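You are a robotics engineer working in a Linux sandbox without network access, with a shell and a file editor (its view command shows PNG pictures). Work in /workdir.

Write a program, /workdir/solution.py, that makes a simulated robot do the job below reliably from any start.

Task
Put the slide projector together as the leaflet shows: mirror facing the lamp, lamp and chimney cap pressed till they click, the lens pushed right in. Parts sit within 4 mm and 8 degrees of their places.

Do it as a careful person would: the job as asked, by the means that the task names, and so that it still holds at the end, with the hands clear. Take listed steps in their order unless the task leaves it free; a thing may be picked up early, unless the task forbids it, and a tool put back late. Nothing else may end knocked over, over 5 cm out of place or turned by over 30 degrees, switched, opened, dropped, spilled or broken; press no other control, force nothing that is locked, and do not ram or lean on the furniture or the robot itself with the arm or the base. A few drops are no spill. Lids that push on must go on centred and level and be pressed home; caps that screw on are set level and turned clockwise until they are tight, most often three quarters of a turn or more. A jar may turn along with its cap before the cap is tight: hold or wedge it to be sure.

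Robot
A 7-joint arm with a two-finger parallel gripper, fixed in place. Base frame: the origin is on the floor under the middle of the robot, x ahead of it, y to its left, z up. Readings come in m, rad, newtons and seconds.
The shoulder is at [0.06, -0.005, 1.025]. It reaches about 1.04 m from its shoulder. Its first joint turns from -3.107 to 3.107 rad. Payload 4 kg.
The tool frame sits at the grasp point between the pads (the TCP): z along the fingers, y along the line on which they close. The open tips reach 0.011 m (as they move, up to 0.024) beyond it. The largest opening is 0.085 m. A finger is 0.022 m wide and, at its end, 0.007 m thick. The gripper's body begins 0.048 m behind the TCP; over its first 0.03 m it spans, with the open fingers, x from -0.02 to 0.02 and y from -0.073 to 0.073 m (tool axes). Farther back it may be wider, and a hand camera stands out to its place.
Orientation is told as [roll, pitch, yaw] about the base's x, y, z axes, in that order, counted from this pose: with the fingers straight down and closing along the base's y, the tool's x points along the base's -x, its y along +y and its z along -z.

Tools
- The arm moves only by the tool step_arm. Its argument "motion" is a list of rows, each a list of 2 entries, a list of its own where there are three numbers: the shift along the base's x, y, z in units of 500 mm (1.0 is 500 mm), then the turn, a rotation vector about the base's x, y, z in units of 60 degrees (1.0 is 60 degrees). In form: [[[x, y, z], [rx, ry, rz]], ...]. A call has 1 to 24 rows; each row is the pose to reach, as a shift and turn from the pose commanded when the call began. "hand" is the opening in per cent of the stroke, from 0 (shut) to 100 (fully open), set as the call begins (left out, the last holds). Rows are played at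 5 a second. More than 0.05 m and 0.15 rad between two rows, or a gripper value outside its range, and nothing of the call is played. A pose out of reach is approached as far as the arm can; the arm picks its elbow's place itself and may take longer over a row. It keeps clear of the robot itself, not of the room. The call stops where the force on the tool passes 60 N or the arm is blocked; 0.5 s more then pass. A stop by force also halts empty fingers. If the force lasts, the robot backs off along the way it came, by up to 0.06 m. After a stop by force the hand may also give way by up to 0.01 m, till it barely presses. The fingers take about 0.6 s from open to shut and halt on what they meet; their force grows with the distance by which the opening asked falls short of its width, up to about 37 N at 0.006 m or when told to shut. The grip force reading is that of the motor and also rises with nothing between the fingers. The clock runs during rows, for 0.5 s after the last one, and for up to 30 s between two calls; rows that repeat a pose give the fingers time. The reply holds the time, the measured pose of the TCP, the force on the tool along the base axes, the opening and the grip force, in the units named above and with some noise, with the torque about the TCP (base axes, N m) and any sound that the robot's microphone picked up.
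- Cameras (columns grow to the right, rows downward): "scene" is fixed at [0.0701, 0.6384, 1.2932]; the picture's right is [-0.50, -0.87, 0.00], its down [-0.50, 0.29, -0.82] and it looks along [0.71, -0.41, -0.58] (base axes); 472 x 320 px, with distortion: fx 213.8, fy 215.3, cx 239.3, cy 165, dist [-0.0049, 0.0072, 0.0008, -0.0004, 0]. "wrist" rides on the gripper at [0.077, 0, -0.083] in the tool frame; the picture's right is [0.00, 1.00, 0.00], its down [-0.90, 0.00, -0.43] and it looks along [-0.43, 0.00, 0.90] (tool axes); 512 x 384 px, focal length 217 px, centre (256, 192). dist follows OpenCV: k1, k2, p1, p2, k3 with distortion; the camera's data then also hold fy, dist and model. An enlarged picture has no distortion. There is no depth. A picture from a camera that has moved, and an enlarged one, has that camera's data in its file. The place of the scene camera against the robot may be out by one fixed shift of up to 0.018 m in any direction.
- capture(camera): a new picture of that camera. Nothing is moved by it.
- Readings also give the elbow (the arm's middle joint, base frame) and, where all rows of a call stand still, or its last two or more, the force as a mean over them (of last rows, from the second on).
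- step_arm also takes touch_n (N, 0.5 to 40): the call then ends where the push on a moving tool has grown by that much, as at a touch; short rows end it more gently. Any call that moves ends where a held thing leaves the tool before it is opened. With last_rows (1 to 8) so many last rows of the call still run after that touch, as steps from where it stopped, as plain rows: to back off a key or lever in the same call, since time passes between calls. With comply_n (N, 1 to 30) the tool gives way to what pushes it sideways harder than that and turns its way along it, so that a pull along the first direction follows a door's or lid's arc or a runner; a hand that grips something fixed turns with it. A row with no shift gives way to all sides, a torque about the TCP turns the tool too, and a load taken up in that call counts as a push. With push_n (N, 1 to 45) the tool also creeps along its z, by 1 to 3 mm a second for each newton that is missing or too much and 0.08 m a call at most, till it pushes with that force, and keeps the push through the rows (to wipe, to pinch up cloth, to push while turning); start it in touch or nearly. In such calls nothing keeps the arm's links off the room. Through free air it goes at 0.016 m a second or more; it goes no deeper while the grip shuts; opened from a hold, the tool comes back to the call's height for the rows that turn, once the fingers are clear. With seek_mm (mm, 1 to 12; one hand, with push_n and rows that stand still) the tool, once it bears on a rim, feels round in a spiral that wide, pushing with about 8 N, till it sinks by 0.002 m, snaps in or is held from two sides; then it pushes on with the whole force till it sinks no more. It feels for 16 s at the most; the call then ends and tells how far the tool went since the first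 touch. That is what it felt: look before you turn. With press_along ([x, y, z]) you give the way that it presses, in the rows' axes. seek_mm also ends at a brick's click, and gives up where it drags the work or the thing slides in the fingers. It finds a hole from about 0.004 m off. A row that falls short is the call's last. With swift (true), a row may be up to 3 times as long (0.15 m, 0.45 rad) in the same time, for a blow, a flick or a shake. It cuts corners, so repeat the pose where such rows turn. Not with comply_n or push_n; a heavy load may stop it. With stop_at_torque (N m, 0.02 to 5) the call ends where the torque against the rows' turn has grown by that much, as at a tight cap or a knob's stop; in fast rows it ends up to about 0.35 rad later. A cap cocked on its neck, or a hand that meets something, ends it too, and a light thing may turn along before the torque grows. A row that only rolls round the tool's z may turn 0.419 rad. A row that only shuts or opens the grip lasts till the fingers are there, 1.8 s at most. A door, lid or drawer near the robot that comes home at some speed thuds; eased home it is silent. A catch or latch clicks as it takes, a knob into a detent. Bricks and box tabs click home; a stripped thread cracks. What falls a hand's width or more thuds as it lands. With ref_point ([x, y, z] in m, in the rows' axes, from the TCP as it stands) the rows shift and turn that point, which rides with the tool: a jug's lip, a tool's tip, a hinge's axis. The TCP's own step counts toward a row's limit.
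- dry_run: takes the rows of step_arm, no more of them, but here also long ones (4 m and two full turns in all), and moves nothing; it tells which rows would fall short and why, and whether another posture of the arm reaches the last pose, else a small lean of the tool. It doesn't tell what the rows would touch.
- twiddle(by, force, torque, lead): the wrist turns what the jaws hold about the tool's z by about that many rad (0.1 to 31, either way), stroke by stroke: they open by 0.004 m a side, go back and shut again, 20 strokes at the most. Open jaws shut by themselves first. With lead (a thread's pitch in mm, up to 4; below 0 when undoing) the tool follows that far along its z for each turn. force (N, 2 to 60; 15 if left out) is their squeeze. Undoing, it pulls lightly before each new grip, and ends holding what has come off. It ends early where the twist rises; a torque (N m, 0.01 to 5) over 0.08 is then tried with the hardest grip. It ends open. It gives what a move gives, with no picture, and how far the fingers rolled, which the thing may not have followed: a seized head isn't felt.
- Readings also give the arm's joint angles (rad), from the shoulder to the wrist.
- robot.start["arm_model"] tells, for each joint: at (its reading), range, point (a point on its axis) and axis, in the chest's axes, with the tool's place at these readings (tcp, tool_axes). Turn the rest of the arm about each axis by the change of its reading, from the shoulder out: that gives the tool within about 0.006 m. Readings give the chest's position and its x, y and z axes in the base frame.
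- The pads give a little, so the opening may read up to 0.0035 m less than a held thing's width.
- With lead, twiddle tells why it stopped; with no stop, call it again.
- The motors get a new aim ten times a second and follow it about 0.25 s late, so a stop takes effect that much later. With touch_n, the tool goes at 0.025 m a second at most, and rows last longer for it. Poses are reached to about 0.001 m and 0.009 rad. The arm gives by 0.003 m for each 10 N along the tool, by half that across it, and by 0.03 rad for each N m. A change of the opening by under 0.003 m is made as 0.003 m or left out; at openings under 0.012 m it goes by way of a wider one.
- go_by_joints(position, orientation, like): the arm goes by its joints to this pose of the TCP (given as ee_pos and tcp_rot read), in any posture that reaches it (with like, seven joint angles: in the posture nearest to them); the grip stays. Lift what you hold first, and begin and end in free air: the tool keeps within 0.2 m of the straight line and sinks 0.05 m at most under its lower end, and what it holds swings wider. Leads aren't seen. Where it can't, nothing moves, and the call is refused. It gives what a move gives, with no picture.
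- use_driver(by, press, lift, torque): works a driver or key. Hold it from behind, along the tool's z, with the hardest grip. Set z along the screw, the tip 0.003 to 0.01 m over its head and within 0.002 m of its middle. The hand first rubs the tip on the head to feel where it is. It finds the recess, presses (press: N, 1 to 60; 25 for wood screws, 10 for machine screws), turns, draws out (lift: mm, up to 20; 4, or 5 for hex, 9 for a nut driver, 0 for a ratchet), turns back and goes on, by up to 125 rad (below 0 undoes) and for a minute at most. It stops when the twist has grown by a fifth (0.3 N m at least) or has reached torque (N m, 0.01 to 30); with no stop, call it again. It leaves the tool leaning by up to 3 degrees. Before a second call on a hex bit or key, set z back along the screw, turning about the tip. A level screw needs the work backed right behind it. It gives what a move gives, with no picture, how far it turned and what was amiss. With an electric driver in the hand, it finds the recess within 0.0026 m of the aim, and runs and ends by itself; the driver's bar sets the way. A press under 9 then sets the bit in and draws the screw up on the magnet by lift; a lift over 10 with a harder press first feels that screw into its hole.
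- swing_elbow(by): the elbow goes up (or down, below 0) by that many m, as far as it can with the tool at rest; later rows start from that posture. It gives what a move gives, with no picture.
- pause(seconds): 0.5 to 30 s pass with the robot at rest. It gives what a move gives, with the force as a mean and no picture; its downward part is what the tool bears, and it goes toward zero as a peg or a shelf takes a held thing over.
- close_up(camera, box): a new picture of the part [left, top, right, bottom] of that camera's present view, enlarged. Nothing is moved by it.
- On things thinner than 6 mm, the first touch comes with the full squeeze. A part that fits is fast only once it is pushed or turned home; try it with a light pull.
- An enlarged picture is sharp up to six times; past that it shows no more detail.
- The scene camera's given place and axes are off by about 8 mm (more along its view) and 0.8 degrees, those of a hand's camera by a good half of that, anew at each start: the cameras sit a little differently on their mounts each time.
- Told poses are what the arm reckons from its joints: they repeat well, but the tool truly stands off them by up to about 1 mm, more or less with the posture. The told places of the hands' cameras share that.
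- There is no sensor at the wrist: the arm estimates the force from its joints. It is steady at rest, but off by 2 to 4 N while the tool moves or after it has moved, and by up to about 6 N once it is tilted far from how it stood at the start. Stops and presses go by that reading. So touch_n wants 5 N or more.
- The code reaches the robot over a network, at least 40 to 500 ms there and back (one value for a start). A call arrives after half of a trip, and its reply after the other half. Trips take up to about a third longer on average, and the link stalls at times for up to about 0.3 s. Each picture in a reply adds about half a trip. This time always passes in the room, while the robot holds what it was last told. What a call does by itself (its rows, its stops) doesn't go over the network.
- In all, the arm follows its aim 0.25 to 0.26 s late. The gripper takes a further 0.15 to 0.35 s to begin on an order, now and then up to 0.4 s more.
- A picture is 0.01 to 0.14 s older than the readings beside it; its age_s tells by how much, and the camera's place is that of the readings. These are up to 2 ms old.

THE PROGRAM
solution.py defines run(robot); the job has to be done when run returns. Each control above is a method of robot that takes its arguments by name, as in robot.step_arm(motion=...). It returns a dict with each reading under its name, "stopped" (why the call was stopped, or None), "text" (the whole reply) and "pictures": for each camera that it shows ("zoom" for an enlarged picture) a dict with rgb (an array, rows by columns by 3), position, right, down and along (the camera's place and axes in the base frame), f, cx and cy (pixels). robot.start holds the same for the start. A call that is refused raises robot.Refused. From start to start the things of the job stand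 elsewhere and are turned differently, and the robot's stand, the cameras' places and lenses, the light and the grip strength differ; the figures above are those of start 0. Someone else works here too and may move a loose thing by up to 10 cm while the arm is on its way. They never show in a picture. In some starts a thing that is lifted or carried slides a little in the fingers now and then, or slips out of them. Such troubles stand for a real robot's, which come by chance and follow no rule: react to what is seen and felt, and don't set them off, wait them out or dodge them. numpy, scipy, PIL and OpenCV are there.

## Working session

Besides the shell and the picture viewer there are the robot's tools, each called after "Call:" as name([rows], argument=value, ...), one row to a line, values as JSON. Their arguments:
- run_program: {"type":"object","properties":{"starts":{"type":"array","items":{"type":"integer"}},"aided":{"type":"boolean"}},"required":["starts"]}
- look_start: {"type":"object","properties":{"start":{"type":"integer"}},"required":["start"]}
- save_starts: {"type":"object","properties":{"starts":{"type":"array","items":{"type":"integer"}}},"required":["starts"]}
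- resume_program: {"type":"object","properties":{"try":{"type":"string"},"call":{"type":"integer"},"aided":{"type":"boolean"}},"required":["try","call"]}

Start 0 reads:
time_s: 0.0
ee_pos: [0.4415, -0.1291, 1.0607]
tcp_rot: [0.0, 0.0, 0.0]
contact_force: [0.0, 0.0, 0.0]
torque: [0.0, 0.0, 0.0]
grip_width: 0.0853
grasp_force: 0.1
joint angles: [0.0, 0.232, 0.424, 1.562, -0.098, 1.37, -2.709]
elbow: [0.1591, -0.0061, 1.4339]
chest position: [0.0, 0.0, 1.0247]
chest axes: [[1.0, -0.0002, 0.0], [0.0002, 1.0, 0.0], [0.0, 0.0, 1.0]]
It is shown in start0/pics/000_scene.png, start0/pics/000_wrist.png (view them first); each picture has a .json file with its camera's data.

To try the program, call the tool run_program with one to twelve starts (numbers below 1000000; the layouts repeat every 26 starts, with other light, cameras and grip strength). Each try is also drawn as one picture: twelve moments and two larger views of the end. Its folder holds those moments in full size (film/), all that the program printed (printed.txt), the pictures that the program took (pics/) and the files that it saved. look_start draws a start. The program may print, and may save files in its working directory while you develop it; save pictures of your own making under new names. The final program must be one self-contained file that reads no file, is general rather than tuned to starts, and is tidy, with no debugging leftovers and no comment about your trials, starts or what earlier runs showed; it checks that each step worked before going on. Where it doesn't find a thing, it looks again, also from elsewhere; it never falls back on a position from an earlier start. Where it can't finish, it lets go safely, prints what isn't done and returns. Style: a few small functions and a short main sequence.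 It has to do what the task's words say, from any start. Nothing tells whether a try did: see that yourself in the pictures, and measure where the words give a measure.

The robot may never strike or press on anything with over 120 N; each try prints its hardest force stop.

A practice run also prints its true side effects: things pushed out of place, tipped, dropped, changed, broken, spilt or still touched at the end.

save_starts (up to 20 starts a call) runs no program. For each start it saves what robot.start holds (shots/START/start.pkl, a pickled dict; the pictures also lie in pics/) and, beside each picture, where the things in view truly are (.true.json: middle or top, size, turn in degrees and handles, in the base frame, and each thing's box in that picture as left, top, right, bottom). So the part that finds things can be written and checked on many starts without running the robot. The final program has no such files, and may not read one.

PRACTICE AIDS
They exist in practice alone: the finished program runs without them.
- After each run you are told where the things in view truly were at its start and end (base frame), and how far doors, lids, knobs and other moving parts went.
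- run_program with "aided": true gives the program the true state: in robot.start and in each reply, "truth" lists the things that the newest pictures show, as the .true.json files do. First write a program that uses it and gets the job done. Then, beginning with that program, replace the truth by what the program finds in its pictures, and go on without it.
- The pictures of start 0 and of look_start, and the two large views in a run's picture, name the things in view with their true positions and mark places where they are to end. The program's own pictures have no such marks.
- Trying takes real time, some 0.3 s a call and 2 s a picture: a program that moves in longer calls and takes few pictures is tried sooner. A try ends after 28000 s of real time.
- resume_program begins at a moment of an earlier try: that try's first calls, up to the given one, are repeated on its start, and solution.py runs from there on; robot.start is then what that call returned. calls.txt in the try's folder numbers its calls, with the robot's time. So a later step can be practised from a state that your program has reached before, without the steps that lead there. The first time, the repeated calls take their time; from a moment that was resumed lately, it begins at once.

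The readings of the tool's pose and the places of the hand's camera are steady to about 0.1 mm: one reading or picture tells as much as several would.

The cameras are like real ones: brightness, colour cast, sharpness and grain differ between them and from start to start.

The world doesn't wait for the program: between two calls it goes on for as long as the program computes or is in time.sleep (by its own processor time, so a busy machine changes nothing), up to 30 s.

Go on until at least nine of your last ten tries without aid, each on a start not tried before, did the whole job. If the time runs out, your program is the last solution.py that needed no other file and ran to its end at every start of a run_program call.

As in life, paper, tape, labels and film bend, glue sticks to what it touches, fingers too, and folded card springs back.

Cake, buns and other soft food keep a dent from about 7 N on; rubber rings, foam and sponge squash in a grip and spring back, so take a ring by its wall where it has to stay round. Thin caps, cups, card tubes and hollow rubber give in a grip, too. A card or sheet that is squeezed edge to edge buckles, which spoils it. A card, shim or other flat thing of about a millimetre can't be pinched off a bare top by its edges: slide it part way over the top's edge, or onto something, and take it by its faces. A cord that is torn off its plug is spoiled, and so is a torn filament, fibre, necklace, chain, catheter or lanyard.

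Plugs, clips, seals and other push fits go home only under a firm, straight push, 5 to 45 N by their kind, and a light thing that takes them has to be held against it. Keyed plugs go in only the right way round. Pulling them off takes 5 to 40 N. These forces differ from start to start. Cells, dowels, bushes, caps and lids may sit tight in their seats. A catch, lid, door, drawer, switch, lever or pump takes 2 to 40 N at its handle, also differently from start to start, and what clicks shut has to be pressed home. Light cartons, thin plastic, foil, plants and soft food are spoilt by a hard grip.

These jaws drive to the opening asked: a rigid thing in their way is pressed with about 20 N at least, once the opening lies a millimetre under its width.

```bash
cd /workdir; ls -laR . | head -50; cat start0/pics/*.json
```

```text
.:
total 16
drwxr-xr-x  4 agent agent 4096 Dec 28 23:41 .
drwxr-xr-x 22 root  root  4096 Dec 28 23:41 ..
drwxr-xr-x  2 agent agent 4096 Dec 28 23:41 pics
drwxr-xr-x  3 agent agent 4096 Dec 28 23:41 start0

./pics:
total 8
drwxr-xr-x 2 agent agent 4096 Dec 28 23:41 .
drwxr-xr-x 4 agent agent 4096 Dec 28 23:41 ..

./start0:
total 12
drwxr-xr-x 3 agent agent 4096 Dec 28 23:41 .
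drwxr-xr-x 4 agent agent 4096 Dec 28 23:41 ..
drwxr-xr-x 2 agent agent 4096 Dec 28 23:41 pics

./start0/pics:
total 544
drwxr-xr-x 2 agent agent   4096 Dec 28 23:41 .
drwxr-xr-x 3 agent agent   4096 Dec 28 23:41 ..
-rw-r--r-- 1 agent agent    278 Jan  1  1970 000_scene.json
-rw-r--r-- 1 agent agent 213954 Jan  1  1970 000_scene.png
-rw-r--r-- 1 agent agent    193 Jan  1  1970 000_wrist.json
-rw-r--r-- 1 agent agent 320241 Jan  1  1970 000_wrist.png
{"position": [0.0701, 0.6384, 1.2932], "right": [-0.4998, -0.8662, 0.0], "down": [-0.5014, 0.2893, -0.8154], "along": [0.7062, -0.4075, -0.5789], "f": 213.8, "cx": 239.3, "cy": 165.0, "fy": 215.3, "dist": [-0.0049, 0.0072, 0.0008, -0.0004, 0], "model": "radial", "age_s": 0.116}{"position": [0.3647, -0.1286, 1.1431], "right": [0.0, 1.0, 0.0018], "down": [0.9024, -0.0008, 0.4307], "along": [0.4307, 0.0016, -0.9024], "f": 216.7, "cx": 256.0, "cy": 192.0, "age_s": 0.102}
```

View /workdir/start0/pics/000_scene.png

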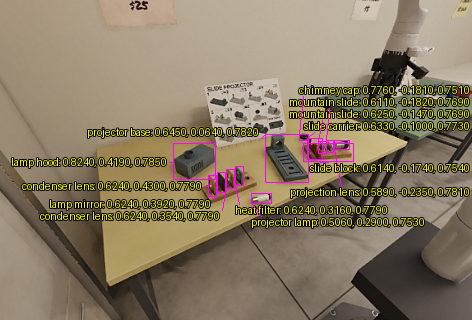

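View /workdir/start0/pics/000_wrist.png

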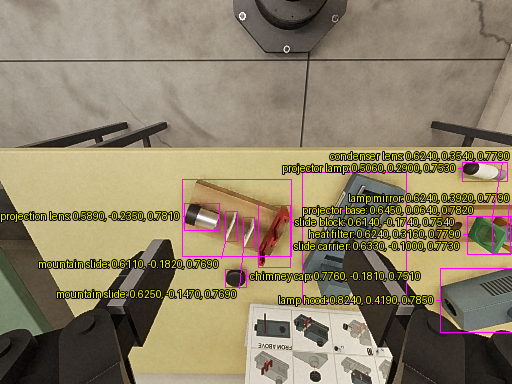

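Call:
save_starts(starts=[0,1,2,3,4,5,6,7,8,9,10,11,12,13,14,15,16,17,18,19])

```text
shots/0: start.pkl, pics/000_scene.true.json, pics/000_wrist.true.json
shots/1: start.pkl, pics/000_scene.true.json, pics/000_wrist.true.json
shots/2: start.pkl, pics/000_scene.true.json, pics/000_wrist.true.json
shots/3: start.pkl, pics/000_scene.true.json, pics/000_wrist.true.json
shots/4: start.pkl, pics/000_scene.true.json, pics/000_wrist.true.json
shots/5: start.pkl, pics/000_scene.true.json, pics/000_wrist.true.json
shots/6: start.pkl, pics/000_scene.true.json, pics/000_wrist.true.json
shots/7: start.pkl, pics/000_scene.true.json, pics/000_wrist.true.json
shots/8: start.pkl, pics/000_scene.true.json, pics/000_wrist.true.json
shots/9: start.pkl, pics/000_scene.true.json, pics/000_wrist.true.json
shots/10: start.pkl, pics/000_scene.true.json, pics/000_wrist.true.json
shots/11: start.pkl, pics/000_scene.true.json, pics/000_wrist.true.json
shots/12: start.pkl, pics/000_scene.true.json, pics/000_wrist.true.json
shots/13: start.pkl, pics/000_scene.true.json, pics/000_wrist.true.json
shots/14: start.pkl, pics/000_scene.true.json, pics/000_wrist.true.json
shots/15: start.pkl, pics/000_scene.true.json, pics/000_wrist.true.json
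shots/16: start.pkl, pics/000_scene.true.json, pics/000_wrist.true.json
shots/17: start.pkl, pics/000_scene.true.json, pics/000_wrist.true.json
shots/18: start.pkl, pics/000_scene.true.json, pics/000_wrist.true.json
shots/19: start.pkl, pics/000_scene.true.json, pics/000_wrist.true.json
```

Call:
look_start(start=1)

```text
time_s: 0.0
ee_pos: [0.3673, 0.2764, 1.0385]
tcp_rot: [0.0, 0.0, 0.0]
contact_force: [0.0, 0.0, 0.0]
torque: [0.0, 0.0, 0.0]
grip_width: 0.0853
grasp_force: 0.0
joint angles: [0.611, 0.272, -0.157, 1.569, 0.044, 1.306, 2.368]
elbow: [0.1551, 0.06, 1.4301]
chest position: [0.0, 0.0, 1.0248]
chest axes: [[1.0, 0.0, 0.0], [0.0, 1.0, 0.0], [0.0, 0.0, 1.0]]
pictures: runs/002_start1/pics/000_scene.png, runs/002_start1/pics/000_wrist.png
```

```bash
cd /workdir; cat shots/0/pics/000_scene.true.json; echo; cat shots/0/pics/000_wrist.true.json; echo; python -c "
import pickle
d=pickle.load(open('shots/0/start.pkl','rb'))
for k,v in d.items():
    if k!='pictures': print(k,v)
for k,v in d['pictures'].items(): print(k,{a:(b if a!='rgb' else b.shape) for a,b in v.items()})
"; nproc; free -g; python -V; pip list 2>/dev/null
```

```text
{"time_s": 0.0, "things": [{"name": "projector base", "centre": [0.645, 0.064, 0.782], "size": [0.25, 0.104, 0.084], "yaw": -18.0, "tilt": 0, "foot_top_z": [0.74, 0.824], "box": [265, 134, 308, 182]}, {"name": "lamp mirror", "centre": [0.624, 0.392, 0.779], "size": [0.008, 0.05, 0.071], "yaw": -90.0, "tilt": 0, "foot_top_z": [0.744, 0.815], "box": [217, 172, 225, 192]}, {"name": "condenser lens", "centre": [0.624, 0.43, 0.779], "size": [0.008, 0.05, 0.071], "yaw": -90.0, "tilt": 0, "foot_top_z": [0.744, 0.815], "box": [208, 175, 216, 196]}, {"name": "heat filter", "centre": [0.624, 0.316, 0.779], "size": [0.008, 0.05, 0.071], "yaw":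 -90.0, "tilt": 0, "foot_top_z": [0.744, 0.815], "box": [235, 166, 243, 185]}, {"name": "condenser lens", "centre": [0.624, 0.354, 0.779], "size": [0.008, 0.05, 0.071], "yaw": -90.0, "tilt": 0, "foot_top_z": [0.744, 0.815], "box": [226, 169, 234, 188]}, {"name": "lamp hood", "centre": [0.824, 0.419, 0.785], "size": [0.159, 0.08, 0.09], "yaw": -66.0, "tilt": 0, "foot_top_z": [0.74, 0.83], "box": [173, 143, 215, 179]}, {"name": "slide carrier", "centre": [0.633, -0.1, 0.773], "size": [0.012, 0.126, 0.058], "yaw": -112.0, "tilt": 0, "foot_top_z": [0.744, 0.802], "box": [307, 138, 322, 159]}, {"name": "mountain slide", "centre": [0.625, -0.147, 0.769], "size": [0.003, 0.05, 0.05], "yaw": -112.0, "tilt": 1, "foot_top_z": [0.744, 0.794], "box": [318, 141, 326, 153]}, {"name": "mountain slide", "centre": [0.611, -0.182, 0.769], "size": [0.003, 0.05, 0.05], "yaw": -112.0, "tilt": 1, "foot_top_z": [0.744, 0.794], "box": [326, 140, 333, 152]}, {"name": "projection lens", "centre": [0.589, -0.235, 0.781], "size": [0.058, 0.04, 0.04], "yaw": -112.0, "tilt": 0, "foot_top_z": [0.761, 0.801], "box": [334, 140, 349, 149]}, {"name": "projector lamp", "centre": [0.506, 0.29, 0.753], "size": [0.025, 0.025, 0.071], "yaw": 167.0, "tilt": 90, "foot_top_z": [0.735, 0.77], "box": [251, 193, 271, 203]}, {"name": "chimney cap", "centre": [0.776, -0.181, 0.751], "size": [0.048, 0.048, 0.023], "yaw": 47.0, "tilt": 0, "foot_top_z": [0.74, 0.763], "box": [299, 134, 308, 140]}, {"name": "slide block", "centre": [0.614, -0.174, 0.754], "size": [0.2, 0.11, 0.028], "yaw": -112.0, "tilt": 0, "foot_top_z": [0.74, 0.768], "box": [303, 143, 353, 161]}]}
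{"time_s": 0.0, "things": [{"name": "projector base", "centre": [0.645, 0.064, 0.782], "size": [0.25, 0.104, 0.084], "yaw": -18.0, "tilt": 0, "foot_top_z": [0.74, 0.824], "box": [302, 172, 406, 302]}, {"name": "lamp mirror", "centre": [0.624, 0.392, 0.779], "size": [0.008, 0.05, 0.071], "yaw": -90.0, "tilt": 0, "foot_top_z": [0.744, 0.815], "box": [507, 227, 512, 241]}, {"name": "condenser lens", "centre": [0.624, 0.43, 0.779], "size": [0.008, 0.05, 0.071], "yaw": -90.0, "tilt": 0, "foot_top_z": [0.744, 0.815]}, {"name": "heat filter", "centre": [0.624, 0.316, 0.779], "size": [0.008, 0.05, 0.071], "yaw": -90.0, "tilt": 0, "foot_top_z": [0.744, 0.815], "box": [467, 216, 510, 254]}, {"name": "condenser lens", "centre": [0.624, 0.354, 0.779], "size": [0.008, 0.05, 0.071], "yaw": -90.0, "tilt": 0, "foot_top_z": [0.744, 0.815], "box": [492, 216, 512, 253]}, {"name": "lamp hood", "centre": [0.824, 0.419, 0.785], "size": [0.159, 0.08, 0.09], "yaw": -66.0, "tilt": 0, "foot_top_z": [0.74, 0.83], "box": [440, 268, 512, 332]}, {"name": "slide carrier", "centre": [0.633, -0.1, 0.773], "size": [0.012, 0.126, 0.058], "yaw": -112.0, "tilt": 0, "foot_top_z": [0.744, 0.802], "box": [258, 205, 290, 267]}, {"name": "mountain slide", "centre": [0.625, -0.147, 0.769], "size": [0.003, 0.05, 0.05], "yaw": -112.0, "tilt": 1, "foot_top_z": [0.744, 0.794], "box": [243, 217, 254, 247]}, {"name": "mountain slide", "centre": [0.611, -0.182, 0.769], "size": [0.003, 0.05, 0.05], "yaw": -112.0, "tilt": 1, "foot_top_z": [0.744, 0.794], "box": [225, 211, 237, 241]}, {"name": "projection lens", "centre": [0.589, -0.235, 0.781], "size": [0.058, 0.04, 0.04], "yaw": -112.0, "tilt": 0, "foot_top_z": [0.761, 0.801], "box": [184, 203, 219, 230]}, {"name": "projector lamp", "centre": [0.506, 0.29, 0.753], "size":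 [0.025, 0.025, 0.071], "yaw": 167.0, "tilt": 90, "foot_top_z": [0.735, 0.77], "box": [462, 162, 507, 181]}, {"name": "chimney cap", "centre": [0.776, -0.181, 0.751], "size": [0.048, 0.048, 0.023], "yaw": 47.0, "tilt": 0, "foot_top_z": [0.74, 0.763], "box": [225, 269, 246, 287]}, {"name": "slide block", "centre": [0.614, -0.174, 0.754], "size": [0.2, 0.11, 0.028], "yaw": -112.0, "tilt": 0, "foot_top_z": [0.74, 0.768], "box": [182, 179, 291, 256]}]}
stopped None
text time_s: 0.0
ee_pos: [0.4415, -0.1291, 1.0607]
tcp_rot: [0.0, 0.0, 0.0]
contact_force: [0.0, 0.0, 0.0]
torque: [0.0, 0.0, 0.0]
grip_width: 0.0853
grasp_force: 0.1
joint angles: [0.0, 0.232, 0.424, 1.562, -0.098, 1.37, -2.709]
elbow: [0.1591, -0.0061, 1.4339]
chest position: [0.0, 0.0, 1.0247]
chest axes: [[1.0, -0.0002, 0.0], [0.0002, 1.0, 0.0], [0.0, 0.0, 1.0]]
time_s 0.0
ee_pos [0.4415, -0.1291, 1.0607]
tcp_rot [0.0, 0.0, 0.0]
contact_force [0.0, 0.0, 0.0]
torque [0.0, 0.0, 0.0]
grip_width 0.0853
grasp_force 0.1
joint angles [0.0, 0.232, 0.424, 1.562, -0.098, 1.37, -2.709]
elbow [0.1591, -0.0061, 1.4339]
chest position [0.0, 0.0, 1.0247]
chest axes [[1.0, -0.0002, 0.0], [0.0002, 1.0, 0.0], [0.0, 0.0, 1.0]]
arm_model {'at': [0.00035, 0.23143, 0.42429, 1.56172, -0.09704, 1.36939, -2.70805], 'range': [[-3.05433, 3.05433], [-2.19911, 2.19911], [-3.05433, 3.05433], [0.03491, 2.53073], [-3.05433, 3.05433], [-2.04204, 2.04204], [-3.05433, 3.05433]], 'point': [[0.06, 0.0, -0.1284], [0.06, -0.0054, 0.0], [0.1082, -0.0117, 0.2048], [0.159, -0.0059, 0.4089], [0.3469, -0.0858, 0.3666], [0.4412, -0.1292, 0.3454], [0.4413, -0.129, 0.178]], 'axis': [[0.0, 0.0, 1.0], [-0.0003, 1.0, 0.0], [-0.2293, -0.0001, -0.9734], [0.4003, 0.9115, -0.0944], [-0.8892, 0.4113, 0.2002], [0.4199, 0.9076, 0.0005], [-0.0001, -0.0005, 1.0]], 'slides':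 [False, False, False, False, False, False, False], 'tcp': [0.4413, -0.1289, 0.0359], 'tool_axes': [[-1.0, -0.0002, -0.0001], [-0.0002, 1.0, 0.0005], [0.0001, 0.0005, -1.0]]}
scene {'position': array([0.0701, 0.6384, 1.2932]), 'right': array([-0.4998, -0.8662,  0.    ]), 'down': array([-0.5014,  0.2893, -0.8154]), 'along': array([ 0.7062, -0.4075, -0.5789]), 'f': 213.8, 'cx': 239.3, 'cy': 165.0, 'fy': 215.3, 'dist': array([-0.0049,  0.0072,  0.0008, -0.0004,  0.    ]), 'model': 'radial', 'age_s': 0.116, 'rgb': (320, 472, 3)}
wrist {'position': array([ 0.3647, -0.1286,  1.1431]), 'right': array([0.    , 1.    , 0.0018]), 'down': array([ 9.024e-01, -8.000e-04,  4.307e-01]), 'along': array([ 0.4307,  0.0016, -0.9024]), 'f': 216.7, 'cx': 256.0, 'cy': 192.0, 'age_s': 0.102, 'rgb': (384, 512, 3)}
2
               total        used        free      shared  buff/cache   available
Mem:               3           0           3           0           0           3
Swap:              0           0           0
Python 3.13.15
```

View /workdir/runs/002_start1/pics/000_scene.png

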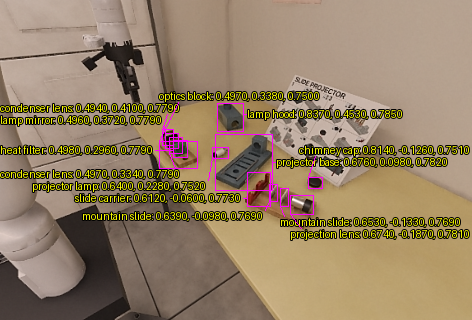

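View /workdir/runs/002_start1/pics/000_wrist.png

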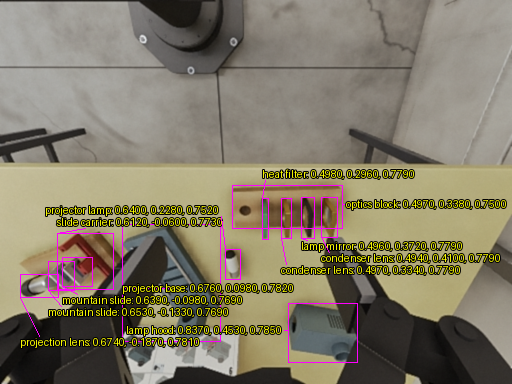

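Call:
save_starts(starts=[20,21,22,23,24,25,26,27,28,29,30,31,32,33,34,35,36,37,38,39])

```text
shots/20: start.pkl, pics/000_scene.true.json, pics/000_wrist.true.json
shots/21: start.pkl, pics/000_scene.true.json, pics/000_wrist.true.json
shots/22: start.pkl, pics/000_scene.true.json, pics/000_wrist.true.json
shots/23: start.pkl, pics/000_scene.true.json, pics/000_wrist.true.json
shots/24: start.pkl, pics/000_scene.true.json, pics/000_wrist.true.json
shots/25: start.pkl, pics/000_scene.true.json, pics/000_wrist.true.json
shots/26: start.pkl, pics/000_scene.true.json, pics/000_wrist.true.json
shots/27: start.pkl, pics/000_scene.true.json, pics/000_wrist.true.json
shots/28: start.pkl, pics/000_scene.true.json, pics/000_wrist.true.json
shots/29: start.pkl, pics/000_scene.true.json, pics/000_wrist.true.json
shots/30: start.pkl, pics/000_scene.true.json, pics/000_wrist.true.json
shots/31: start.pkl, pics/000_scene.true.json, pics/000_wrist.true.json
shots/32: start.pkl, pics/000_scene.true.json, pics/000_wrist.true.json
shots/33: start.pkl, pics/000_scene.true.json, pics/000_wrist.true.json
shots/34: start.pkl, pics/000_scene.true.json, pics/000_wrist.true.json
shots/35: start.pkl, pics/000_scene.true.json, pics/000_wrist.true.json
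shots/36: start.pkl, pics/000_scene.true.json, pics/000_wrist.true.json
shots/37: start.pkl, pics/000_scene.true.json, pics/000_wrist.true.json
shots/38: start.pkl, pics/000_scene.true.json, pics/000_wrist.true.json
shots/39: start.pkl, pics/000_scene.true.json, pics/000_wrist.true.json
```

```bash
cd /workdir; cat > tab.py <<'E'
import json,pickle,sys
for s in range(int(sys.argv[1]),int(sys.argv[2])):
    d=pickle.load(open(f'shots/{s}/start.pkl','rb'))
    T={}
    for c in ['scene','wrist']:
        for t in json.load(open(f'shots/{s}/pics/000_{c}.true.json'))['things']:
            T[(t['name'],tuple(t['centre']))]=t
    print('==',s,d['ee_pos'],d['tcp_rot'],d['pictures']['scene']['position'],d['pictures']['scene']['f'],d['pictures']['wrist']['f'],d['pictures']['scene']['rgb'].shape,d['pictures']['wrist']['rgb'].shape,d['chest position'])
    for k in sorted(T):
        t=T[k];print('   ',t['name'],t['centre'],t['size'],t['yaw'],t['tilt'],{a:b for a,b in t.items() if a not in('name','centre','size','yaw','tilt','box','foot_top_z')})
E
python tab.py 0 14
```

```text
== 0 [0.4415, -0.1291, 1.0607] [0.0, 0.0, 0.0] [0.0701 0.6384 1.2932] 213.8 216.7 (320, 472, 3) (384, 512, 3) [0.0, 0.0, 1.0247]
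    chimney cap [0.776, -0.181, 0.751] [0.048, 0.048, 0.023] 47.0 0 {}
    condenser lens [0.624, 0.354, 0.779] [0.008, 0.05, 0.071] -90.0 0 {}
    condenser lens [0.624, 0.43, 0.779] [0.008, 0.05, 0.071] -90.0 0 {}
    heat filter [0.624, 0.316, 0.779] [0.008, 0.05, 0.071] -90.0 0 {}
    lamp hood [0.824, 0.419, 0.785] [0.159, 0.08, 0.09] -66.0 0 {}
    lamp mirror [0.624, 0.392, 0.779] [0.008, 0.05, 0.071] -90.0 0 {}
    mountain slide [0.611, -0.182, 0.769] [0.003, 0.05, 0.05] -112.0 1 {}
    mountain slide [0.625, -0.147, 0.769] [0.003, 0.05, 0.05] -112.0 1 {}
    projection lens [0.589, -0.235, 0.781] [0.058, 0.04, 0.04] -112.0 0 {}
    projector base [0.645, 0.064, 0.782] [0.25, 0.104, 0.084] -18.0 0 {}
    projector lamp [0.506, 0.29, 0.753] [0.025, 0.025, 0.071] 167.0 90 {}
    slide block [0.614, -0.174, 0.754] [0.2, 0.11, 0.028] -112.0 0 {}
    slide carrier [0.633, -0.1, 0.773] [0.012, 0.126, 0.058] -112.0 0 {}
== 1 [0.3673, 0.2764, 1.0385] [0.0, 0.0, 0.0] [ 0.2334 -0.4814  1.2927] 233.7 216.7 (320, 472, 3) (384, 512, 3) [0.0, 0.0, 1.0248]
    chimney cap [0.814, -0.126, 0.751] [0.048, 0.048, 0.023] 76.0 0 {}
    condenser lens [0.494, 0.41, 0.779] [0.008, 0.05, 0.071] -88.0 0 {}
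    condenser lens [0.497, 0.334, 0.779] [0.008, 0.05, 0.071] -88.0 0 {}
    heat filter [0.498, 0.296, 0.779] [0.008, 0.05, 0.071] -88.0 0 {}
    lamp hood [0.837, 0.453, 0.785] [0.159, 0.08, 0.09] -104.0 0 {}
    lamp mirror [0.496, 0.372, 0.779] [0.008, 0.05, 0.071] -88.0 0 {}
    mountain slide [0.639, -0.098, 0.769] [0.003, 0.05, 0.05] -68.0 1 {}
    mountain slide [0.653, -0.133, 0.769] [0.003, 0.05, 0.05] -68.0 1 {}
    optics block [0.497, 0.338, 0.75] [0.2, 0.08, 0.02] -88.0 0 {}
    projection lens [0.674, -0.187, 0.781] [0.058, 0.04, 0.04] -68.0 0 {}
    projector base [0.676, 0.098, 0.782] [0.25, 0.104, 0.084] 21.0 0 {}
    projector lamp [0.64, 0.228, 0.752] [0.025, 0.025, 0.071] 83.0 90 {}
    slide carrier [0.612, -0.06, 0.773] [0.012, 0.126, 0.058] -68.0 0 {}
== 2 [0.4535, 0.1989, 1.0035] [0.002, 0.002, -0.005] [ 0.402  -0.4814  1.4482] 247.2 216.7 (320, 472, 3) (384, 512, 3) [-0.0001, 0.0001, 1.0249]
    chimney cap [0.895, -0.138, 0.751] [0.048, 0.048, 0.023] 85.0 0 {}
    condenser lens [0.54, 0.334, 0.779] [0.008, 0.05, 0.071] -90.0 0 {}
    condenser lens [0.54, 0.41, 0.779] [0.008, 0.05, 0.071] -90.0 0 {}
    heat filter [0.54, 0.296, 0.779] [0.008, 0.05, 0.071] -90.0 0 {}
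    lamp hood [0.749, 0.468, 0.785] [0.159, 0.08, 0.09] 93.0 0 {}
    lamp mirror [0.54, 0.372, 0.779] [0.008, 0.05, 0.071] -90.0 0 {}
    mountain slide [0.635, -0.182, 0.769] [0.003, 0.05, 0.05] -54.0 1 {}
    mountain slide [0.658, -0.213, 0.769] [0.003, 0.05, 0.05] -54.0 1 {}
    optics block [0.54, 0.338, 0.75] [0.2, 0.08, 0.02] -90.0 0 {}
    projection lens [0.692, -0.259, 0.781] [0.058, 0.04, 0.04] -54.0 0 {}
    projector base [0.68, 0.089, 0.782] [0.25, 0.104, 0.084] 26.0 0 {}
    projector lamp [0.759, 0.279, 0.753] [0.025, 0.025, 0.071] 167.0 90 {}
    slide carrier [0.599, -0.152, 0.773] [0.012, 0.126, 0.058] -54.0 0 {}
== 3 [0.53, -0.1201, 0.9961] [0.0, 0.0, 0.0] [0.0742 0.6404 1.4579] 217.8 216.7 (320, 472, 3) (384, 512, 3) [-0.0, 0.0001, 1.0247]
    chimney cap [0.702, -0.259, 0.751] [0.048, 0.048, 0.023] -30.0 0 {}
    condenser lens [0.512, 0.315, 0.779] [0.008, 0.05, 0.071] -111.0 0 {}
    condenser lens [0.54, 0.386, 0.779] [0.008, 0.05, 0.071] -111.0 0 {}
    heat filter [0.498, 0.279, 0.779] [0.008, 0.05, 0.071] -111.0 0 {}
    lamp hood [0.764, 0.2, 0.785] [0.159, 0.08, 0.09] -97.0 0 {}
    lamp mirror [0.526, 0.35, 0.779] [0.008, 0.05, 0.071] -111.0 0 {}
    mountain slide [0.565, -0.254, 0.769] [0.003, 0.05, 0.05] -105.0 1 {}
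    mountain slide [0.575, -0.217, 0.769] [0.003, 0.05, 0.05] -105.0 1 {}
    projection lens [0.549, -0.309, 0.781] [0.058, 0.04, 0.04] -105.0 0 {}
    projector base [0.623, -0.015, 0.782] [0.25, 0.104, 0.084] 171.0 0 {}
    projector lamp [0.584, 0.161, 0.753] [0.025, 0.025, 0.071] -46.0 90 {}
    projector leaflet [0.939, -0.036, 0.873] [0.42, 0.193, 0.265] -89.0 0 {}
    slide block [0.567, -0.246, 0.754] [0.2, 0.11, 0.028] -105.0 0 {}
    slide carrier [0.576, -0.171, 0.773] [0.012, 0.126, 0.058] -105.0 0 {}
== 4 [0.4593, -0.0045, 1.0683] [0.0, 0.002, 0.0] [0.0606 0.4808 1.4516] 226.1 216.7 (320, 472, 3) (384, 512, 3) [-0.0, 0.0002, 1.0247]
    chimney cap [0.726, -0.047, 0.751] [0.048, 0.048, 0.023] 163.0 0 {}
    condenser lens [0.492, 0.394, 0.779] [0.008, 0.05, 0.071] -124.0 0 {}
    condenser lens [0.534, 0.457, 0.779] [0.008, 0.05, 0.071] -124.0 0 {}
    heat filter [0.47, 0.362, 0.779] [0.008, 0.05, 0.071] -124.0 0 {}
    lamp hood [0.646, 0.315, 0.785] [0.159, 0.08, 0.09] 86.0 0 {}
    lamp mirror [0.513, 0.425, 0.779] [0.008, 0.05, 0.071] -124.0 0 {}
    mountain slide [0.505, -0.283, 0.769] [0.003, 0.05, 0.05] -119.0 1 {}
    mountain slide [0.523, -0.25, 0.769] [0.003, 0.05, 0.05] -119.0 1 {}
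    projection lens [0.477, -0.333, 0.781] [0.058, 0.04, 0.04] -119.0 0 {}
    projector base [0.529, 0.025, 0.782] [0.25, 0.104, 0.084] 150.0 0 {}
    projector lamp [0.488, 0.226, 0.752] [0.025, 0.025, 0.071] 112.0 90 {}
    slide block [0.509, -0.275, 0.754] [0.2, 0.11, 0.028] -119.0 0 {}
    slide carrier [0.536, -0.204, 0.773] [0.012, 0.126, 0.058] -119.0 0 {}
== 5 [0.3234, -0.3276, 0.9907] [0.0, -0.002, 0.0] [ 0.3938 -0.6373  1.4449] 216.3 216.7 (320, 472, 3) (384, 512, 3) [0.0, -0.0, 1.0249]
    chimney cap [0.706, -0.163, 0.751] [0.048, 0.048, 0.023] -97.0 0 {}
    condenser lens [0.429, 0.392, 0.779] [0.008, 0.05, 0.071] -87.0 0 {}
    condenser lens [0.433, 0.316, 0.779] [0.008, 0.05, 0.071] -87.0 0 {}
    heat filter [0.436, 0.278, 0.779] [0.008, 0.05, 0.071] -87.0 0 {}
    lamp hood [0.651, 0.403, 0.785] [0.159, 0.08, 0.09] -1.0 0 {}
    lamp mirror [0.431, 0.354, 0.779] [0.008, 0.05, 0.071] -87.0 0 {}
    mountain slide [0.491, -0.287, 0.769] [0.003, 0.05, 0.05] -90.0 1 {}
    mountain slide [0.491, -0.249, 0.769] [0.003, 0.05, 0.05] -90.0 1 {}
    projection lens [0.49, -0.344, 0.781] [0.058, 0.04, 0.04] -90.0 0 {}
    projector base [0.591, -0.012, 0.782] [0.25, 0.104, 0.084] 10.0 0 {}
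    projector lamp [0.551, 0.27, 0.753] [0.025, 0.025, 0.071] 65.0 90 {}
    slide block [0.491, -0.278, 0.754] [0.2, 0.11, 0.028] -90.0 0 {}
    slide carrier [0.48, -0.203, 0.773] [0.012, 0.126, 0.058] -90.0 0 {}
== 6 [0.4278, 0.1677, 1.0758] [0.0, 0.0, 0.002] [ 0.0558 -0.4813  1.449 ] 228.6 216.7 (320, 472, 3) (384, 512, 3) [0.0001, -0.0001, 1.0247]
    chimney cap [0.619, -0.253, 0.751] [0.048, 0.048, 0.023] 138.0 0 {}
    condenser lens [0.445, 0.297, 0.779] [0.008, 0.05, 0.071] -100.0 0 {}
    condenser lens [0.458, 0.372, 0.779] [0.008, 0.05, 0.071] -100.0 0 {}
    heat filter [0.439, 0.26, 0.779] [0.008, 0.05, 0.071] -100.0 0 {}
    lamp hood [0.85, 0.333, 0.785] [0.159, 0.08, 0.09] -126.0 0 {}
    lamp mirror [0.452, 0.335, 0.779] [0.008, 0.05, 0.071] -100.0 0 {}
    mountain slide [0.483, -0.252, 0.769] [0.003, 0.05, 0.05] -85.0 1 {}
    mountain slide [0.487, -0.29, 0.769] [0.003, 0.05, 0.05] -85.0 1 {}
    optics block [0.446, 0.301, 0.75] [0.2, 0.08, 0.02] -100.0 0 {}
    projection lens [0.492, -0.347, 0.781] [0.058, 0.04, 0.04] -85.0 0 {}
    projector base [0.613, 0.039, 0.782] [0.25, 0.104, 0.084] 123.0 0 {}
    projector lamp [0.617, 0.276, 0.753] [0.025, 0.025, 0.071] 153.0 90 {}
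    slide carrier [0.468, -0.208, 0.773] [0.012, 0.126, 0.058] -85.0 0 {}
== 7 [0.4132, -0.202, 1.0837] [0.0, 0.0, 0.0] [0.2368 0.6373 1.4505] 228.6 216.7 (320, 472, 3) (384, 512, 3) [0.0003, 0.0, 1.0247]
    chimney cap [0.716, -0.105, 0.751] [0.048, 0.048, 0.023] 88.0 0 {}
    condenser lens [0.514, 0.417, 0.779] [0.008, 0.05, 0.071] -99.0 0 {}
    condenser lens [0.527, 0.492, 0.779] [0.008, 0.05, 0.071] -99.0 0 {}
    heat filter [0.508, 0.379, 0.779] [0.008, 0.05, 0.071] -99.0 0 {}
    lamp hood [0.743, 0.182, 0.785] [0.159, 0.08, 0.09] -20.0 0 {}
    lamp mirror [0.521, 0.454, 0.779] [0.008, 0.05, 0.071] -99.0 0 {}
    mountain slide [0.555, -0.223, 0.769] [0.003, 0.05, 0.05] -80.0 1 {}
    mountain slide [0.562, -0.261, 0.769] [0.003, 0.05, 0.05] -80.0 1 {}
    projection lens [0.572, -0.317, 0.781] [0.058, 0.04, 0.04] -80.0 0 {}
    projector base [0.577, 0.026, 0.782] [0.25, 0.104, 0.084] -89.0 0 {}
    projector lamp [0.715, 0.316, 0.753] [0.025, 0.025, 0.071] -155.0 90 {}
    slide block [0.56, -0.252, 0.754] [0.2, 0.11, 0.028] -80.0 0 {}
    slide carrier [0.537, -0.18, 0.773] [0.012, 0.126, 0.058] -80.0 0 {}
== 8 [0.4327, -0.1538, 1.0898] [0.0, -0.002, -0.002] [ 0.4123 -0.485   1.2888] 250.1 216.7 (320, 472, 3) (384, 512, 3) [0.0002, 0.0002, 1.0245]
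    chimney cap [0.741, -0.147, 0.751] [0.048, 0.048, 0.023] -141.0 0 {}
    condenser lens [0.57, 0.29, 0.779] [0.008, 0.05, 0.071] -91.0 0 {}
    condenser lens [0.571, 0.366, 0.779] [0.008, 0.05, 0.071] -91.0 0 {}
    heat filter [0.57, 0.252, 0.779] [0.008, 0.05, 0.071] -91.0 0 {}
    lamp hood [0.803, 0.343, 0.785] [0.159, 0.08, 0.09] 52.0 0 {}
    lamp mirror [0.571, 0.328, 0.779] [0.008, 0.05, 0.071] -91.0 0 {}
    mountain slide [0.602, -0.352, 0.769] [0.003, 0.05, 0.05] -74.0 1 {}
    mountain slide [0.613, -0.388, 0.769] [0.003, 0.05, 0.05] -74.0 1 {}
    projection lens [0.629, -0.443, 0.781] [0.058, 0.04, 0.04] -74.0 0 {}
    projector base [0.713, 0.076, 0.782] [0.25, 0.104, 0.084] -98.0 0 {}
    projector lamp [0.578, -0.017, 0.753] [0.025, 0.025, 0.071] 134.0 90 {}
    slide block [0.61, -0.38, 0.754] [0.2, 0.11, 0.028] -74.0 0 {}
    slide carrier [0.579, -0.311, 0.773] [0.012, 0.126, 0.058] -74.0 0 {}
== 9 [0.4794, 0.1202, 1.0172] [0.0, -0.001, 0.0] [ 0.3933 -0.6297  1.4509] 183.9 216.7 (320, 472, 3) (384, 512, 3) [-0.0002, 0.0, 1.0247]
    chimney cap [0.793, -0.038, 0.751] [0.048, 0.048, 0.023] 103.0 0 {}
    condenser lens [0.624, 0.348, 0.779] [0.008, 0.05, 0.071] -113.0 0 {}
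    condenser lens [0.654, 0.418, 0.779] [0.008, 0.05, 0.071] -113.0 0 {}
    heat filter [0.609, 0.313, 0.779] [0.008, 0.05, 0.071] -113.0 0 {}
    lamp hood [0.828, 0.483, 0.785] [0.159, 0.08, 0.09] -149.0 0 {}
    lamp mirror [0.639, 0.383, 0.779] [0.008, 0.05, 0.071] -113.0 0 {}
    mountain slide [0.613, -0.16, 0.769] [0.003, 0.05, 0.05] -78.0 1 {}
    mountain slide [0.621, -0.197, 0.769] [0.003, 0.05, 0.05] -78.0 1 {}
    optics block [0.626, 0.352, 0.75] [0.2, 0.08, 0.02] -113.0 0 {}
    projection lens [0.633, -0.254, 0.781] [0.058, 0.04, 0.04] -78.0 0 {}
    projector base [0.685, 0.089, 0.782] [0.25, 0.104, 0.084] -166.0 0 {}
    projector lamp [0.51, 0.41, 0.752] [0.025, 0.025, 0.071] 175.0 90 {}
    slide block [0.619, -0.189, 0.754] [0.2, 0.11, 0.028] -78.0 0 {}
    slide carrier [0.593, -0.118, 0.773] [0.012, 0.126, 0.058] -78.0 0 {}
== 10 [0.4344, 0.2971, 1.0491] [0.002, 0.0, 0.0] [ 0.4142 -0.6277  1.2988] 238.3 216.7 (320, 472, 3) (384, 512, 3) [0.0002, 0.0, 1.0249]
    chimney cap [0.687, 0.132, 0.751] [0.048, 0.048, 0.023] 100.0 0 {}
    condenser lens [0.563, 0.548, 0.779] [0.008, 0.05, 0.071] -89.0 0 {}
    condenser lens [0.565, 0.472, 0.779] [0.008, 0.05, 0.071] -89.0 0 {}
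    heat filter [0.565, 0.434, 0.779] [0.008, 0.05, 0.071] -89.0 0 {}
    lamp hood [0.804, 0.481, 0.785] [0.159, 0.08, 0.09] -4.0 0 {}
    lamp mirror [0.564, 0.51, 0.779] [0.008, 0.05, 0.071] -89.0 0 {}
    mountain slide [0.655, -0.096, 0.769] [0.003, 0.05, 0.05] -54.0 1 {}
    mountain slide [0.677, -0.126, 0.769] [0.003, 0.05, 0.05] -54.0 1 {}
    optics block [0.565, 0.476, 0.75] [0.2, 0.08, 0.02] -89.0 0 {}
    projection lens [0.711, -0.172, 0.781] [0.058, 0.04, 0.04] -54.0 0 {}
    projector base [0.529, 0.168, 0.782] [0.25, 0.104, 0.084] -107.0 0 {}
    projector lamp [0.497, 0.372, 0.753] [0.025, 0.025, 0.071] -14.0 90 {}
    slide carrier [0.619, -0.065, 0.773] [0.012, 0.126, 0.058] -54.0 0 {}
== 11 [0.4231, -0.3119, 1.0942] [-0.002, 0.0, 0.002] [0.2367 0.486  1.4514] 203.7 216.7 (320, 472, 3) (384, 512, 3) [-0.0002, 0.0, 1.0248]
    chimney cap [0.795, -0.231, 0.751] [0.048, 0.048, 0.023] -75.0 0 {}
    condenser lens [0.623, 0.217, 0.779] [0.008, 0.05, 0.071] -93.0 0 {}
    condenser lens [0.627, 0.293, 0.779] [0.008, 0.05, 0.071] -93.0 0 {}
    heat filter [0.622, 0.179, 0.779] [0.008, 0.05, 0.071] -93.0 0 {}
    lamp hood [0.837, 0.359, 0.785] [0.159, 0.08, 0.09] 69.0 0 {}
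    lamp mirror [0.625, 0.255, 0.779] [0.008, 0.05, 0.071] -93.0 0 {}
    mountain slide [0.598, -0.247, 0.769] [0.003, 0.05, 0.05] -71.0 1 {}
    mountain slide [0.611, -0.283, 0.769] [0.003, 0.05, 0.05] -71.0 1 {}
    projection lens [0.63, -0.337, 0.781] [0.058, 0.04, 0.04] -71.0 0 {}
    projector base [0.674, -0.033, 0.782] [0.25, 0.104, 0.084] 152.0 0 {}
    projector lamp [0.744, 0.169, 0.753] [0.025, 0.025, 0.071] 76.0 90 {}
    slide block [0.608, -0.275, 0.754] [0.2, 0.11, 0.028] -71.0 0 {}
    slide carrier [0.573, -0.208, 0.773] [0.012, 0.126, 0.058] -71.0 0 {}
== 12 [0.4545, -0.0696, 1.099] [0.0, 0.0, 0.0] [ 0.4039 -0.4809  1.2888] 195.7 216.7 (320, 472, 3) (384, 512, 3) [0.0, 0.0002, 1.0247]
    chimney cap [0.684, -0.234, 0.751] [0.048, 0.048, 0.023] 123.0 0 {}
    condenser lens [0.48, 0.315, 0.779] [0.008, 0.05, 0.071] -86.0 0 {}
    condenser lens [0.484, 0.239, 0.779] [0.008, 0.05, 0.071] -86.0 0 {}
    heat filter [0.487, 0.201, 0.779] [0.008, 0.05, 0.071] -86.0 0 {}
    lamp hood [0.722, 0.288, 0.785] [0.159, 0.08, 0.09] 125.0 0 {}
    lamp mirror [0.482, 0.277, 0.779] [0.008, 0.05, 0.071] -86.0 0 {}
    mountain slide [0.502, -0.331, 0.769] [0.003, 0.05, 0.05] -107.0 1 {}
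    mountain slide [0.513, -0.294, 0.769] [0.003, 0.05, 0.05] -107.0 1 {}
    projection lens [0.484, -0.385, 0.781] [0.058, 0.04, 0.04] -107.0 0 {}
    projector base [0.57, -0.029, 0.782] [0.25, 0.104, 0.084] -56.0 0 {}
    projector lamp [0.587, 0.318, 0.753] [0.025, 0.025, 0.071] 13.0 90 {}
    slide block [0.504, -0.322, 0.754] [0.2, 0.11, 0.028] -107.0 0 {}
    slide carrier [0.516, -0.248, 0.773] [0.012, 0.126, 0.058] -107.0 0 {}
== 13 [0.3909, 0.2419, 1.083] [0.0, 0.002, -0.002] [ 0.2392 -0.4869  1.2932] 208.1 216.7 (320, 472, 3) (384, 512, 3) [0.0, 0.0001, 1.0247]
    chimney cap [0.51, -0.132, 0.751] [0.048, 0.048, 0.023] 87.0 0 {}
    condenser lens [0.461, 0.418, 0.779] [0.008, 0.05, 0.071] -88.0 0 {}
    condenser lens [0.464, 0.342, 0.779] [0.008, 0.05, 0.071] -88.0 0 {}
    heat filter [0.465, 0.304, 0.779] [0.008, 0.05, 0.071] -88.0 0 {}
    lamp hood [0.763, 0.326, 0.785] [0.159, 0.08, 0.09] -112.0 0 {}
    lamp mirror [0.462, 0.38, 0.779] [0.008, 0.05, 0.071] -88.0 0 {}
    mountain slide [0.523, -0.293, 0.769] [0.003, 0.05, 0.05] -84.0 1 {}
    mountain slide [0.527, -0.331, 0.769] [0.003, 0.05, 0.05] -84.0 1 {}
    optics block [0.463, 0.346, 0.75] [0.2, 0.08, 0.02] -88.0 0 {}
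    projection lens [0.533, -0.388, 0.781] [0.058, 0.04, 0.04] -84.0 0 {}
    projector base [0.585, 0.061, 0.782] [0.25, 0.104, 0.084] -92.0 0 {}
    projector lamp [0.617, 0.228, 0.753] [0.025, 0.025, 0.071] -83.0 90 {}
    slide carrier [0.507, -0.249, 0.773] [0.012, 0.126, 0.058] -84.0 0 {}
```

```bash
cd /workdir; cat > lib0.py <<'E'
import numpy as np, pickle
from scipy.spatial.transform import Rotation as Rot
R0=np.diag([-1.,1,-1])
def Rz(a): return Rot.from_euler('z',a).as_matrix()
def Ry(a): return Rot.from_euler('y',a).as_matrix()
def Rx(a): return Rot.from_euler('x',a).as_matrix()
def pose(r): return np.array(r['ee_pos']), Rot.from_euler('xyz',r['tcp_rot']).as_matrix()@R0
def rpy(R): return Rot.from_matrix(R@R0.T).as_euler('xyz')
class Arm:
    def __init__(s,robot):
        s.r=robot; s.last=robot.start; s.n=0
    def move(s,p,R=None,step=0.04,astep=0.13,**kw):
        while True:
            p0,Rr=pose(s.last)
            if R is None: R=Rr
            d=np.array(p)-p0; w=Rot.from_matrix(R@Rr.T).as_rotvec()
            n=max(1,int(np.ceil(max(np.linalg.norm(d)/step,np.linalg.norm(w)/astep))))
            m=min(n,24)
            rows=[[list(d*(i/n)/0.5),list(w*(i/n)/(np.pi/3))] for i in range(1,m+1)]
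            s.last=s.r.step_arm(motion=rows,**kw)
            if s.last['stopped'] or m==n: return s.last
    def cam(s,c,look,yaw=0):
        # put the camera at c, looking at look
        z=np.array(look,float)-c; z/=np.linalg.norm(z)
        y=np.array([-np.sin(yaw),np.cos(yaw),0]); y-=z*(y@z); y/=np.linalg.norm(y)
        dn=np.cross(z,y)
        Ct=np.array([[0,1,0],[-0.9024,0,-0.4307],[-0.4307,0,0.9024]]).T
        R=np.array([y,dn,z]).T@Ct.T
        R=Rot.from_matrix(R).as_matrix()
        return np.array(c)-R@np.array([0.077,0,-0.083]),R
E
cat > mk.sh <<'E'
cat lib0.py $1 > solution.py
E
cat > e1.py <<'E'
def run(robot):
    a=Arm(robot)
    p,R=a.cam(np.array([0.62,0.0,1.12]),[0.94,-0.0,0.87])
    r=a.move(p,R)
    print(r['text']); print(r.keys(), r['pictures'].keys())
    r=robot.capture(camera='wrist'); print(r['text'])
    r=robot.close_up(camera='wrist',box=[96,72,416,312]); print(r['text'],{k:(v if k!='rgb' else v.shape) for k,v in r['pictures']['zoom'].items()})
    for b in ([96,72,256,192],[256,72,416,192],[96,172,256,292],[256,172,416,292]):
        r=robot.close_up(camera='wrist',box=b)
    r=robot.close_up(camera='scene',box=[200,70,290,150]);print(r['text'],{k:(v if k!='rgb' else v.shape) for k,v in r['pictures']['zoom'].items()})
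    r=robot.close_up(camera='scene',box=[160,130,280,210])
    r=robot.close_up(camera='scene',box=[255,115,365,190])
E
sh mk.sh e1.py
```

```text
(no output)
```

Call:
run_program(starts=[0])

```text
start 0: the program ran to its end; ended at 3 s after 10 calls; force stops 0; side effects: none; picture: runs/004_start0/film.png
truly, at the start (base frame, m): projector base middle [0.645, 0.064, 0.782], turned -18.0 degrees; lamp mirror middle [0.624, 0.392, 0.779], turned -90.0 degrees; condenser lens middle [0.624, 0.43, 0.779], turned -90.0 degrees; heat filter middle [0.624, 0.316, 0.779], turned -90.0 degrees; condenser lens middle [0.624, 0.354, 0.779], turned -90.0 degrees; lamp hood middle [0.824, 0.419, 0.785], turned -66.0 degrees; slide carrier middle [0.633, -0.1, 0.773], turned -112.0 degrees; mountain slide middle [0.625, -0.147, 0.769], turned -112.0 degrees; mountain slide middle [0.611, -0.182, 0.769], turned -112.0 degrees; projection lens middle [0.589, -0.235, 0.781], turned -112.0 degrees; projector lamp middle [0.506, 0.29, 0.753], turned 167.0 degrees; chimney cap middle [0.776, -0.181, 0.751], turned 47.0 degrees; slide block middle [0.614, -0.174, 0.754], turned -112.0 degrees
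truly, at the end (base frame, m): projector base middle [0.645, 0.064, 0.782], turned -18.0 degrees; lamp mirror middle [0.624, 0.392, 0.779], turned -90.0 degrees; condenser lens middle [0.624, 0.43, 0.779], turned -90.0 degrees; heat filter middle [0.624, 0.316, 0.779], turned -90.0 degrees; condenser lens middle [0.624, 0.354, 0.779], turned -90.0 degrees; lamp hood middle [0.824, 0.419, 0.785], turned -66.0 degrees; slide carrier middle [0.633, -0.1, 0.773], turned -112.0 degrees; mountain slide middle [0.625, -0.147, 0.769], turned -112.0 degrees; mountain slide middle [0.611, -0.182, 0.769], turned -112.0 degrees; projection lens middle [0.589, -0.235, 0.781], turned -112.0 degrees; projector lamp middle [0.506, 0.29, 0.753], turned 167.0 degrees; chimney cap middle [0.776, -0.181, 0.751], turned 47.0 degrees; projector leaflet middle [0.995, 0.05, 0.873], turned -96.0 degrees; slide block middle [0.614, -0.174, 0.754], turned -112.0 degrees
time_s: 2.2
ee_pos: [0.7259, 0.0005, 1.0797]
tcp_rot: [0.0, -0.456, -0.002]
contact_force: [-2.0, 0.5, -0.8]
torque: [-0.19, -0.06, -0.14]
grip_width: 0.0853
grasp_force: 0.1
joint angles: [0.195, 0.55, 0.372, 1.129, -0.26, 1.045, -2.985]
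elbow: [0.278, 0.0379, 1.382]
joints allow a turn about the tool's z of: [0.175, -6.283]
chest position: [0.0, 0.0, 1.0247]
chest axes: [[1.0, 0.0, 0.0], [0.0, 1.0, 0.0], [0.0, 0.0, 1.0]]
dict_keys(['stopped', 'text', 'time_s', 'ee_pos', 'tcp_rot', 'contact_force', 'torque', 'grip_width', 'grasp_force', 'joint angles', 'elbow', "joints allow a turn about the tool's z of", 'chest position', 'chest axes', 'pictures']) dict_keys([])
taken
1.60 times; it has an f, cx and cy of its own {'position': array([0.6206, 0.0013, 1.1202]), 'right': array([4.0e-04, 1.0e+00, 2.5e-03]), 'down': array([ 0.6189, -0.0022,  0.7854]), 'along': array([ 0.7854,  0.0012, -0.6189]), 'f': 346.7, 'cx': 256.0, 'cy': 192.0, 'age_s': 0.104, 'rgb': (384, 512, 3)}
4.00 times; it has an f, cx and cy of its own {'position': array([0.0701, 0.6384, 1.2932]), 'right': array([-0.4998, -0.8662,  0.    ]), 'down': array([-0.5014,  0.2893, -0.8154]), 'along': array([ 0.7062, -0.4075, -0.5789]), 'f': 856.1, 'cx': 212.9, 'cy': 378.5, 'age_s': 0.113, 'rgb': (319, 472, 3)}
```

```bash
cd /workdir; ls -R runs/004_start0; cat runs/004_start0/calls.txt
```

```text
runs/004_start0:
calls.txt
film
film.png
pics
printed.txt
solution.py

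runs/004_start0/film:
00_0s.png
01_0s.png
02_0s.png
03_0s.png
04_0s.png
05_0s.png
06_3s.png
07_3s.png
08_3s.png
09_3s.png
10_3s.png
11_3s.png

runs/004_start0/pics:
000_scene.json
000_scene.png
000_wrist.json
000_wrist.png
002_wrist.json
002_wrist.png
003_zoom.json
003_zoom.png
004_zoom.json
004_zoom.png
005_zoom.json
005_zoom.png
006_zoom.json
006_zoom.png
007_zoom.json
007_zoom.png
008_zoom.json
008_zoom.png
009_zoom.json
009_zoom.png
010_zoom.json
010_zoom.png
1 2.2 s step_arm
2 2.2 s capture
3 2.3 s close_up
4 2.4 s close_up
5 2.5 s close_up
6 2.6 s close_up
7 2.8 s close_up
8 2.9 s close_up
9 3.0 s close_up
10 3.1 s close_up
```

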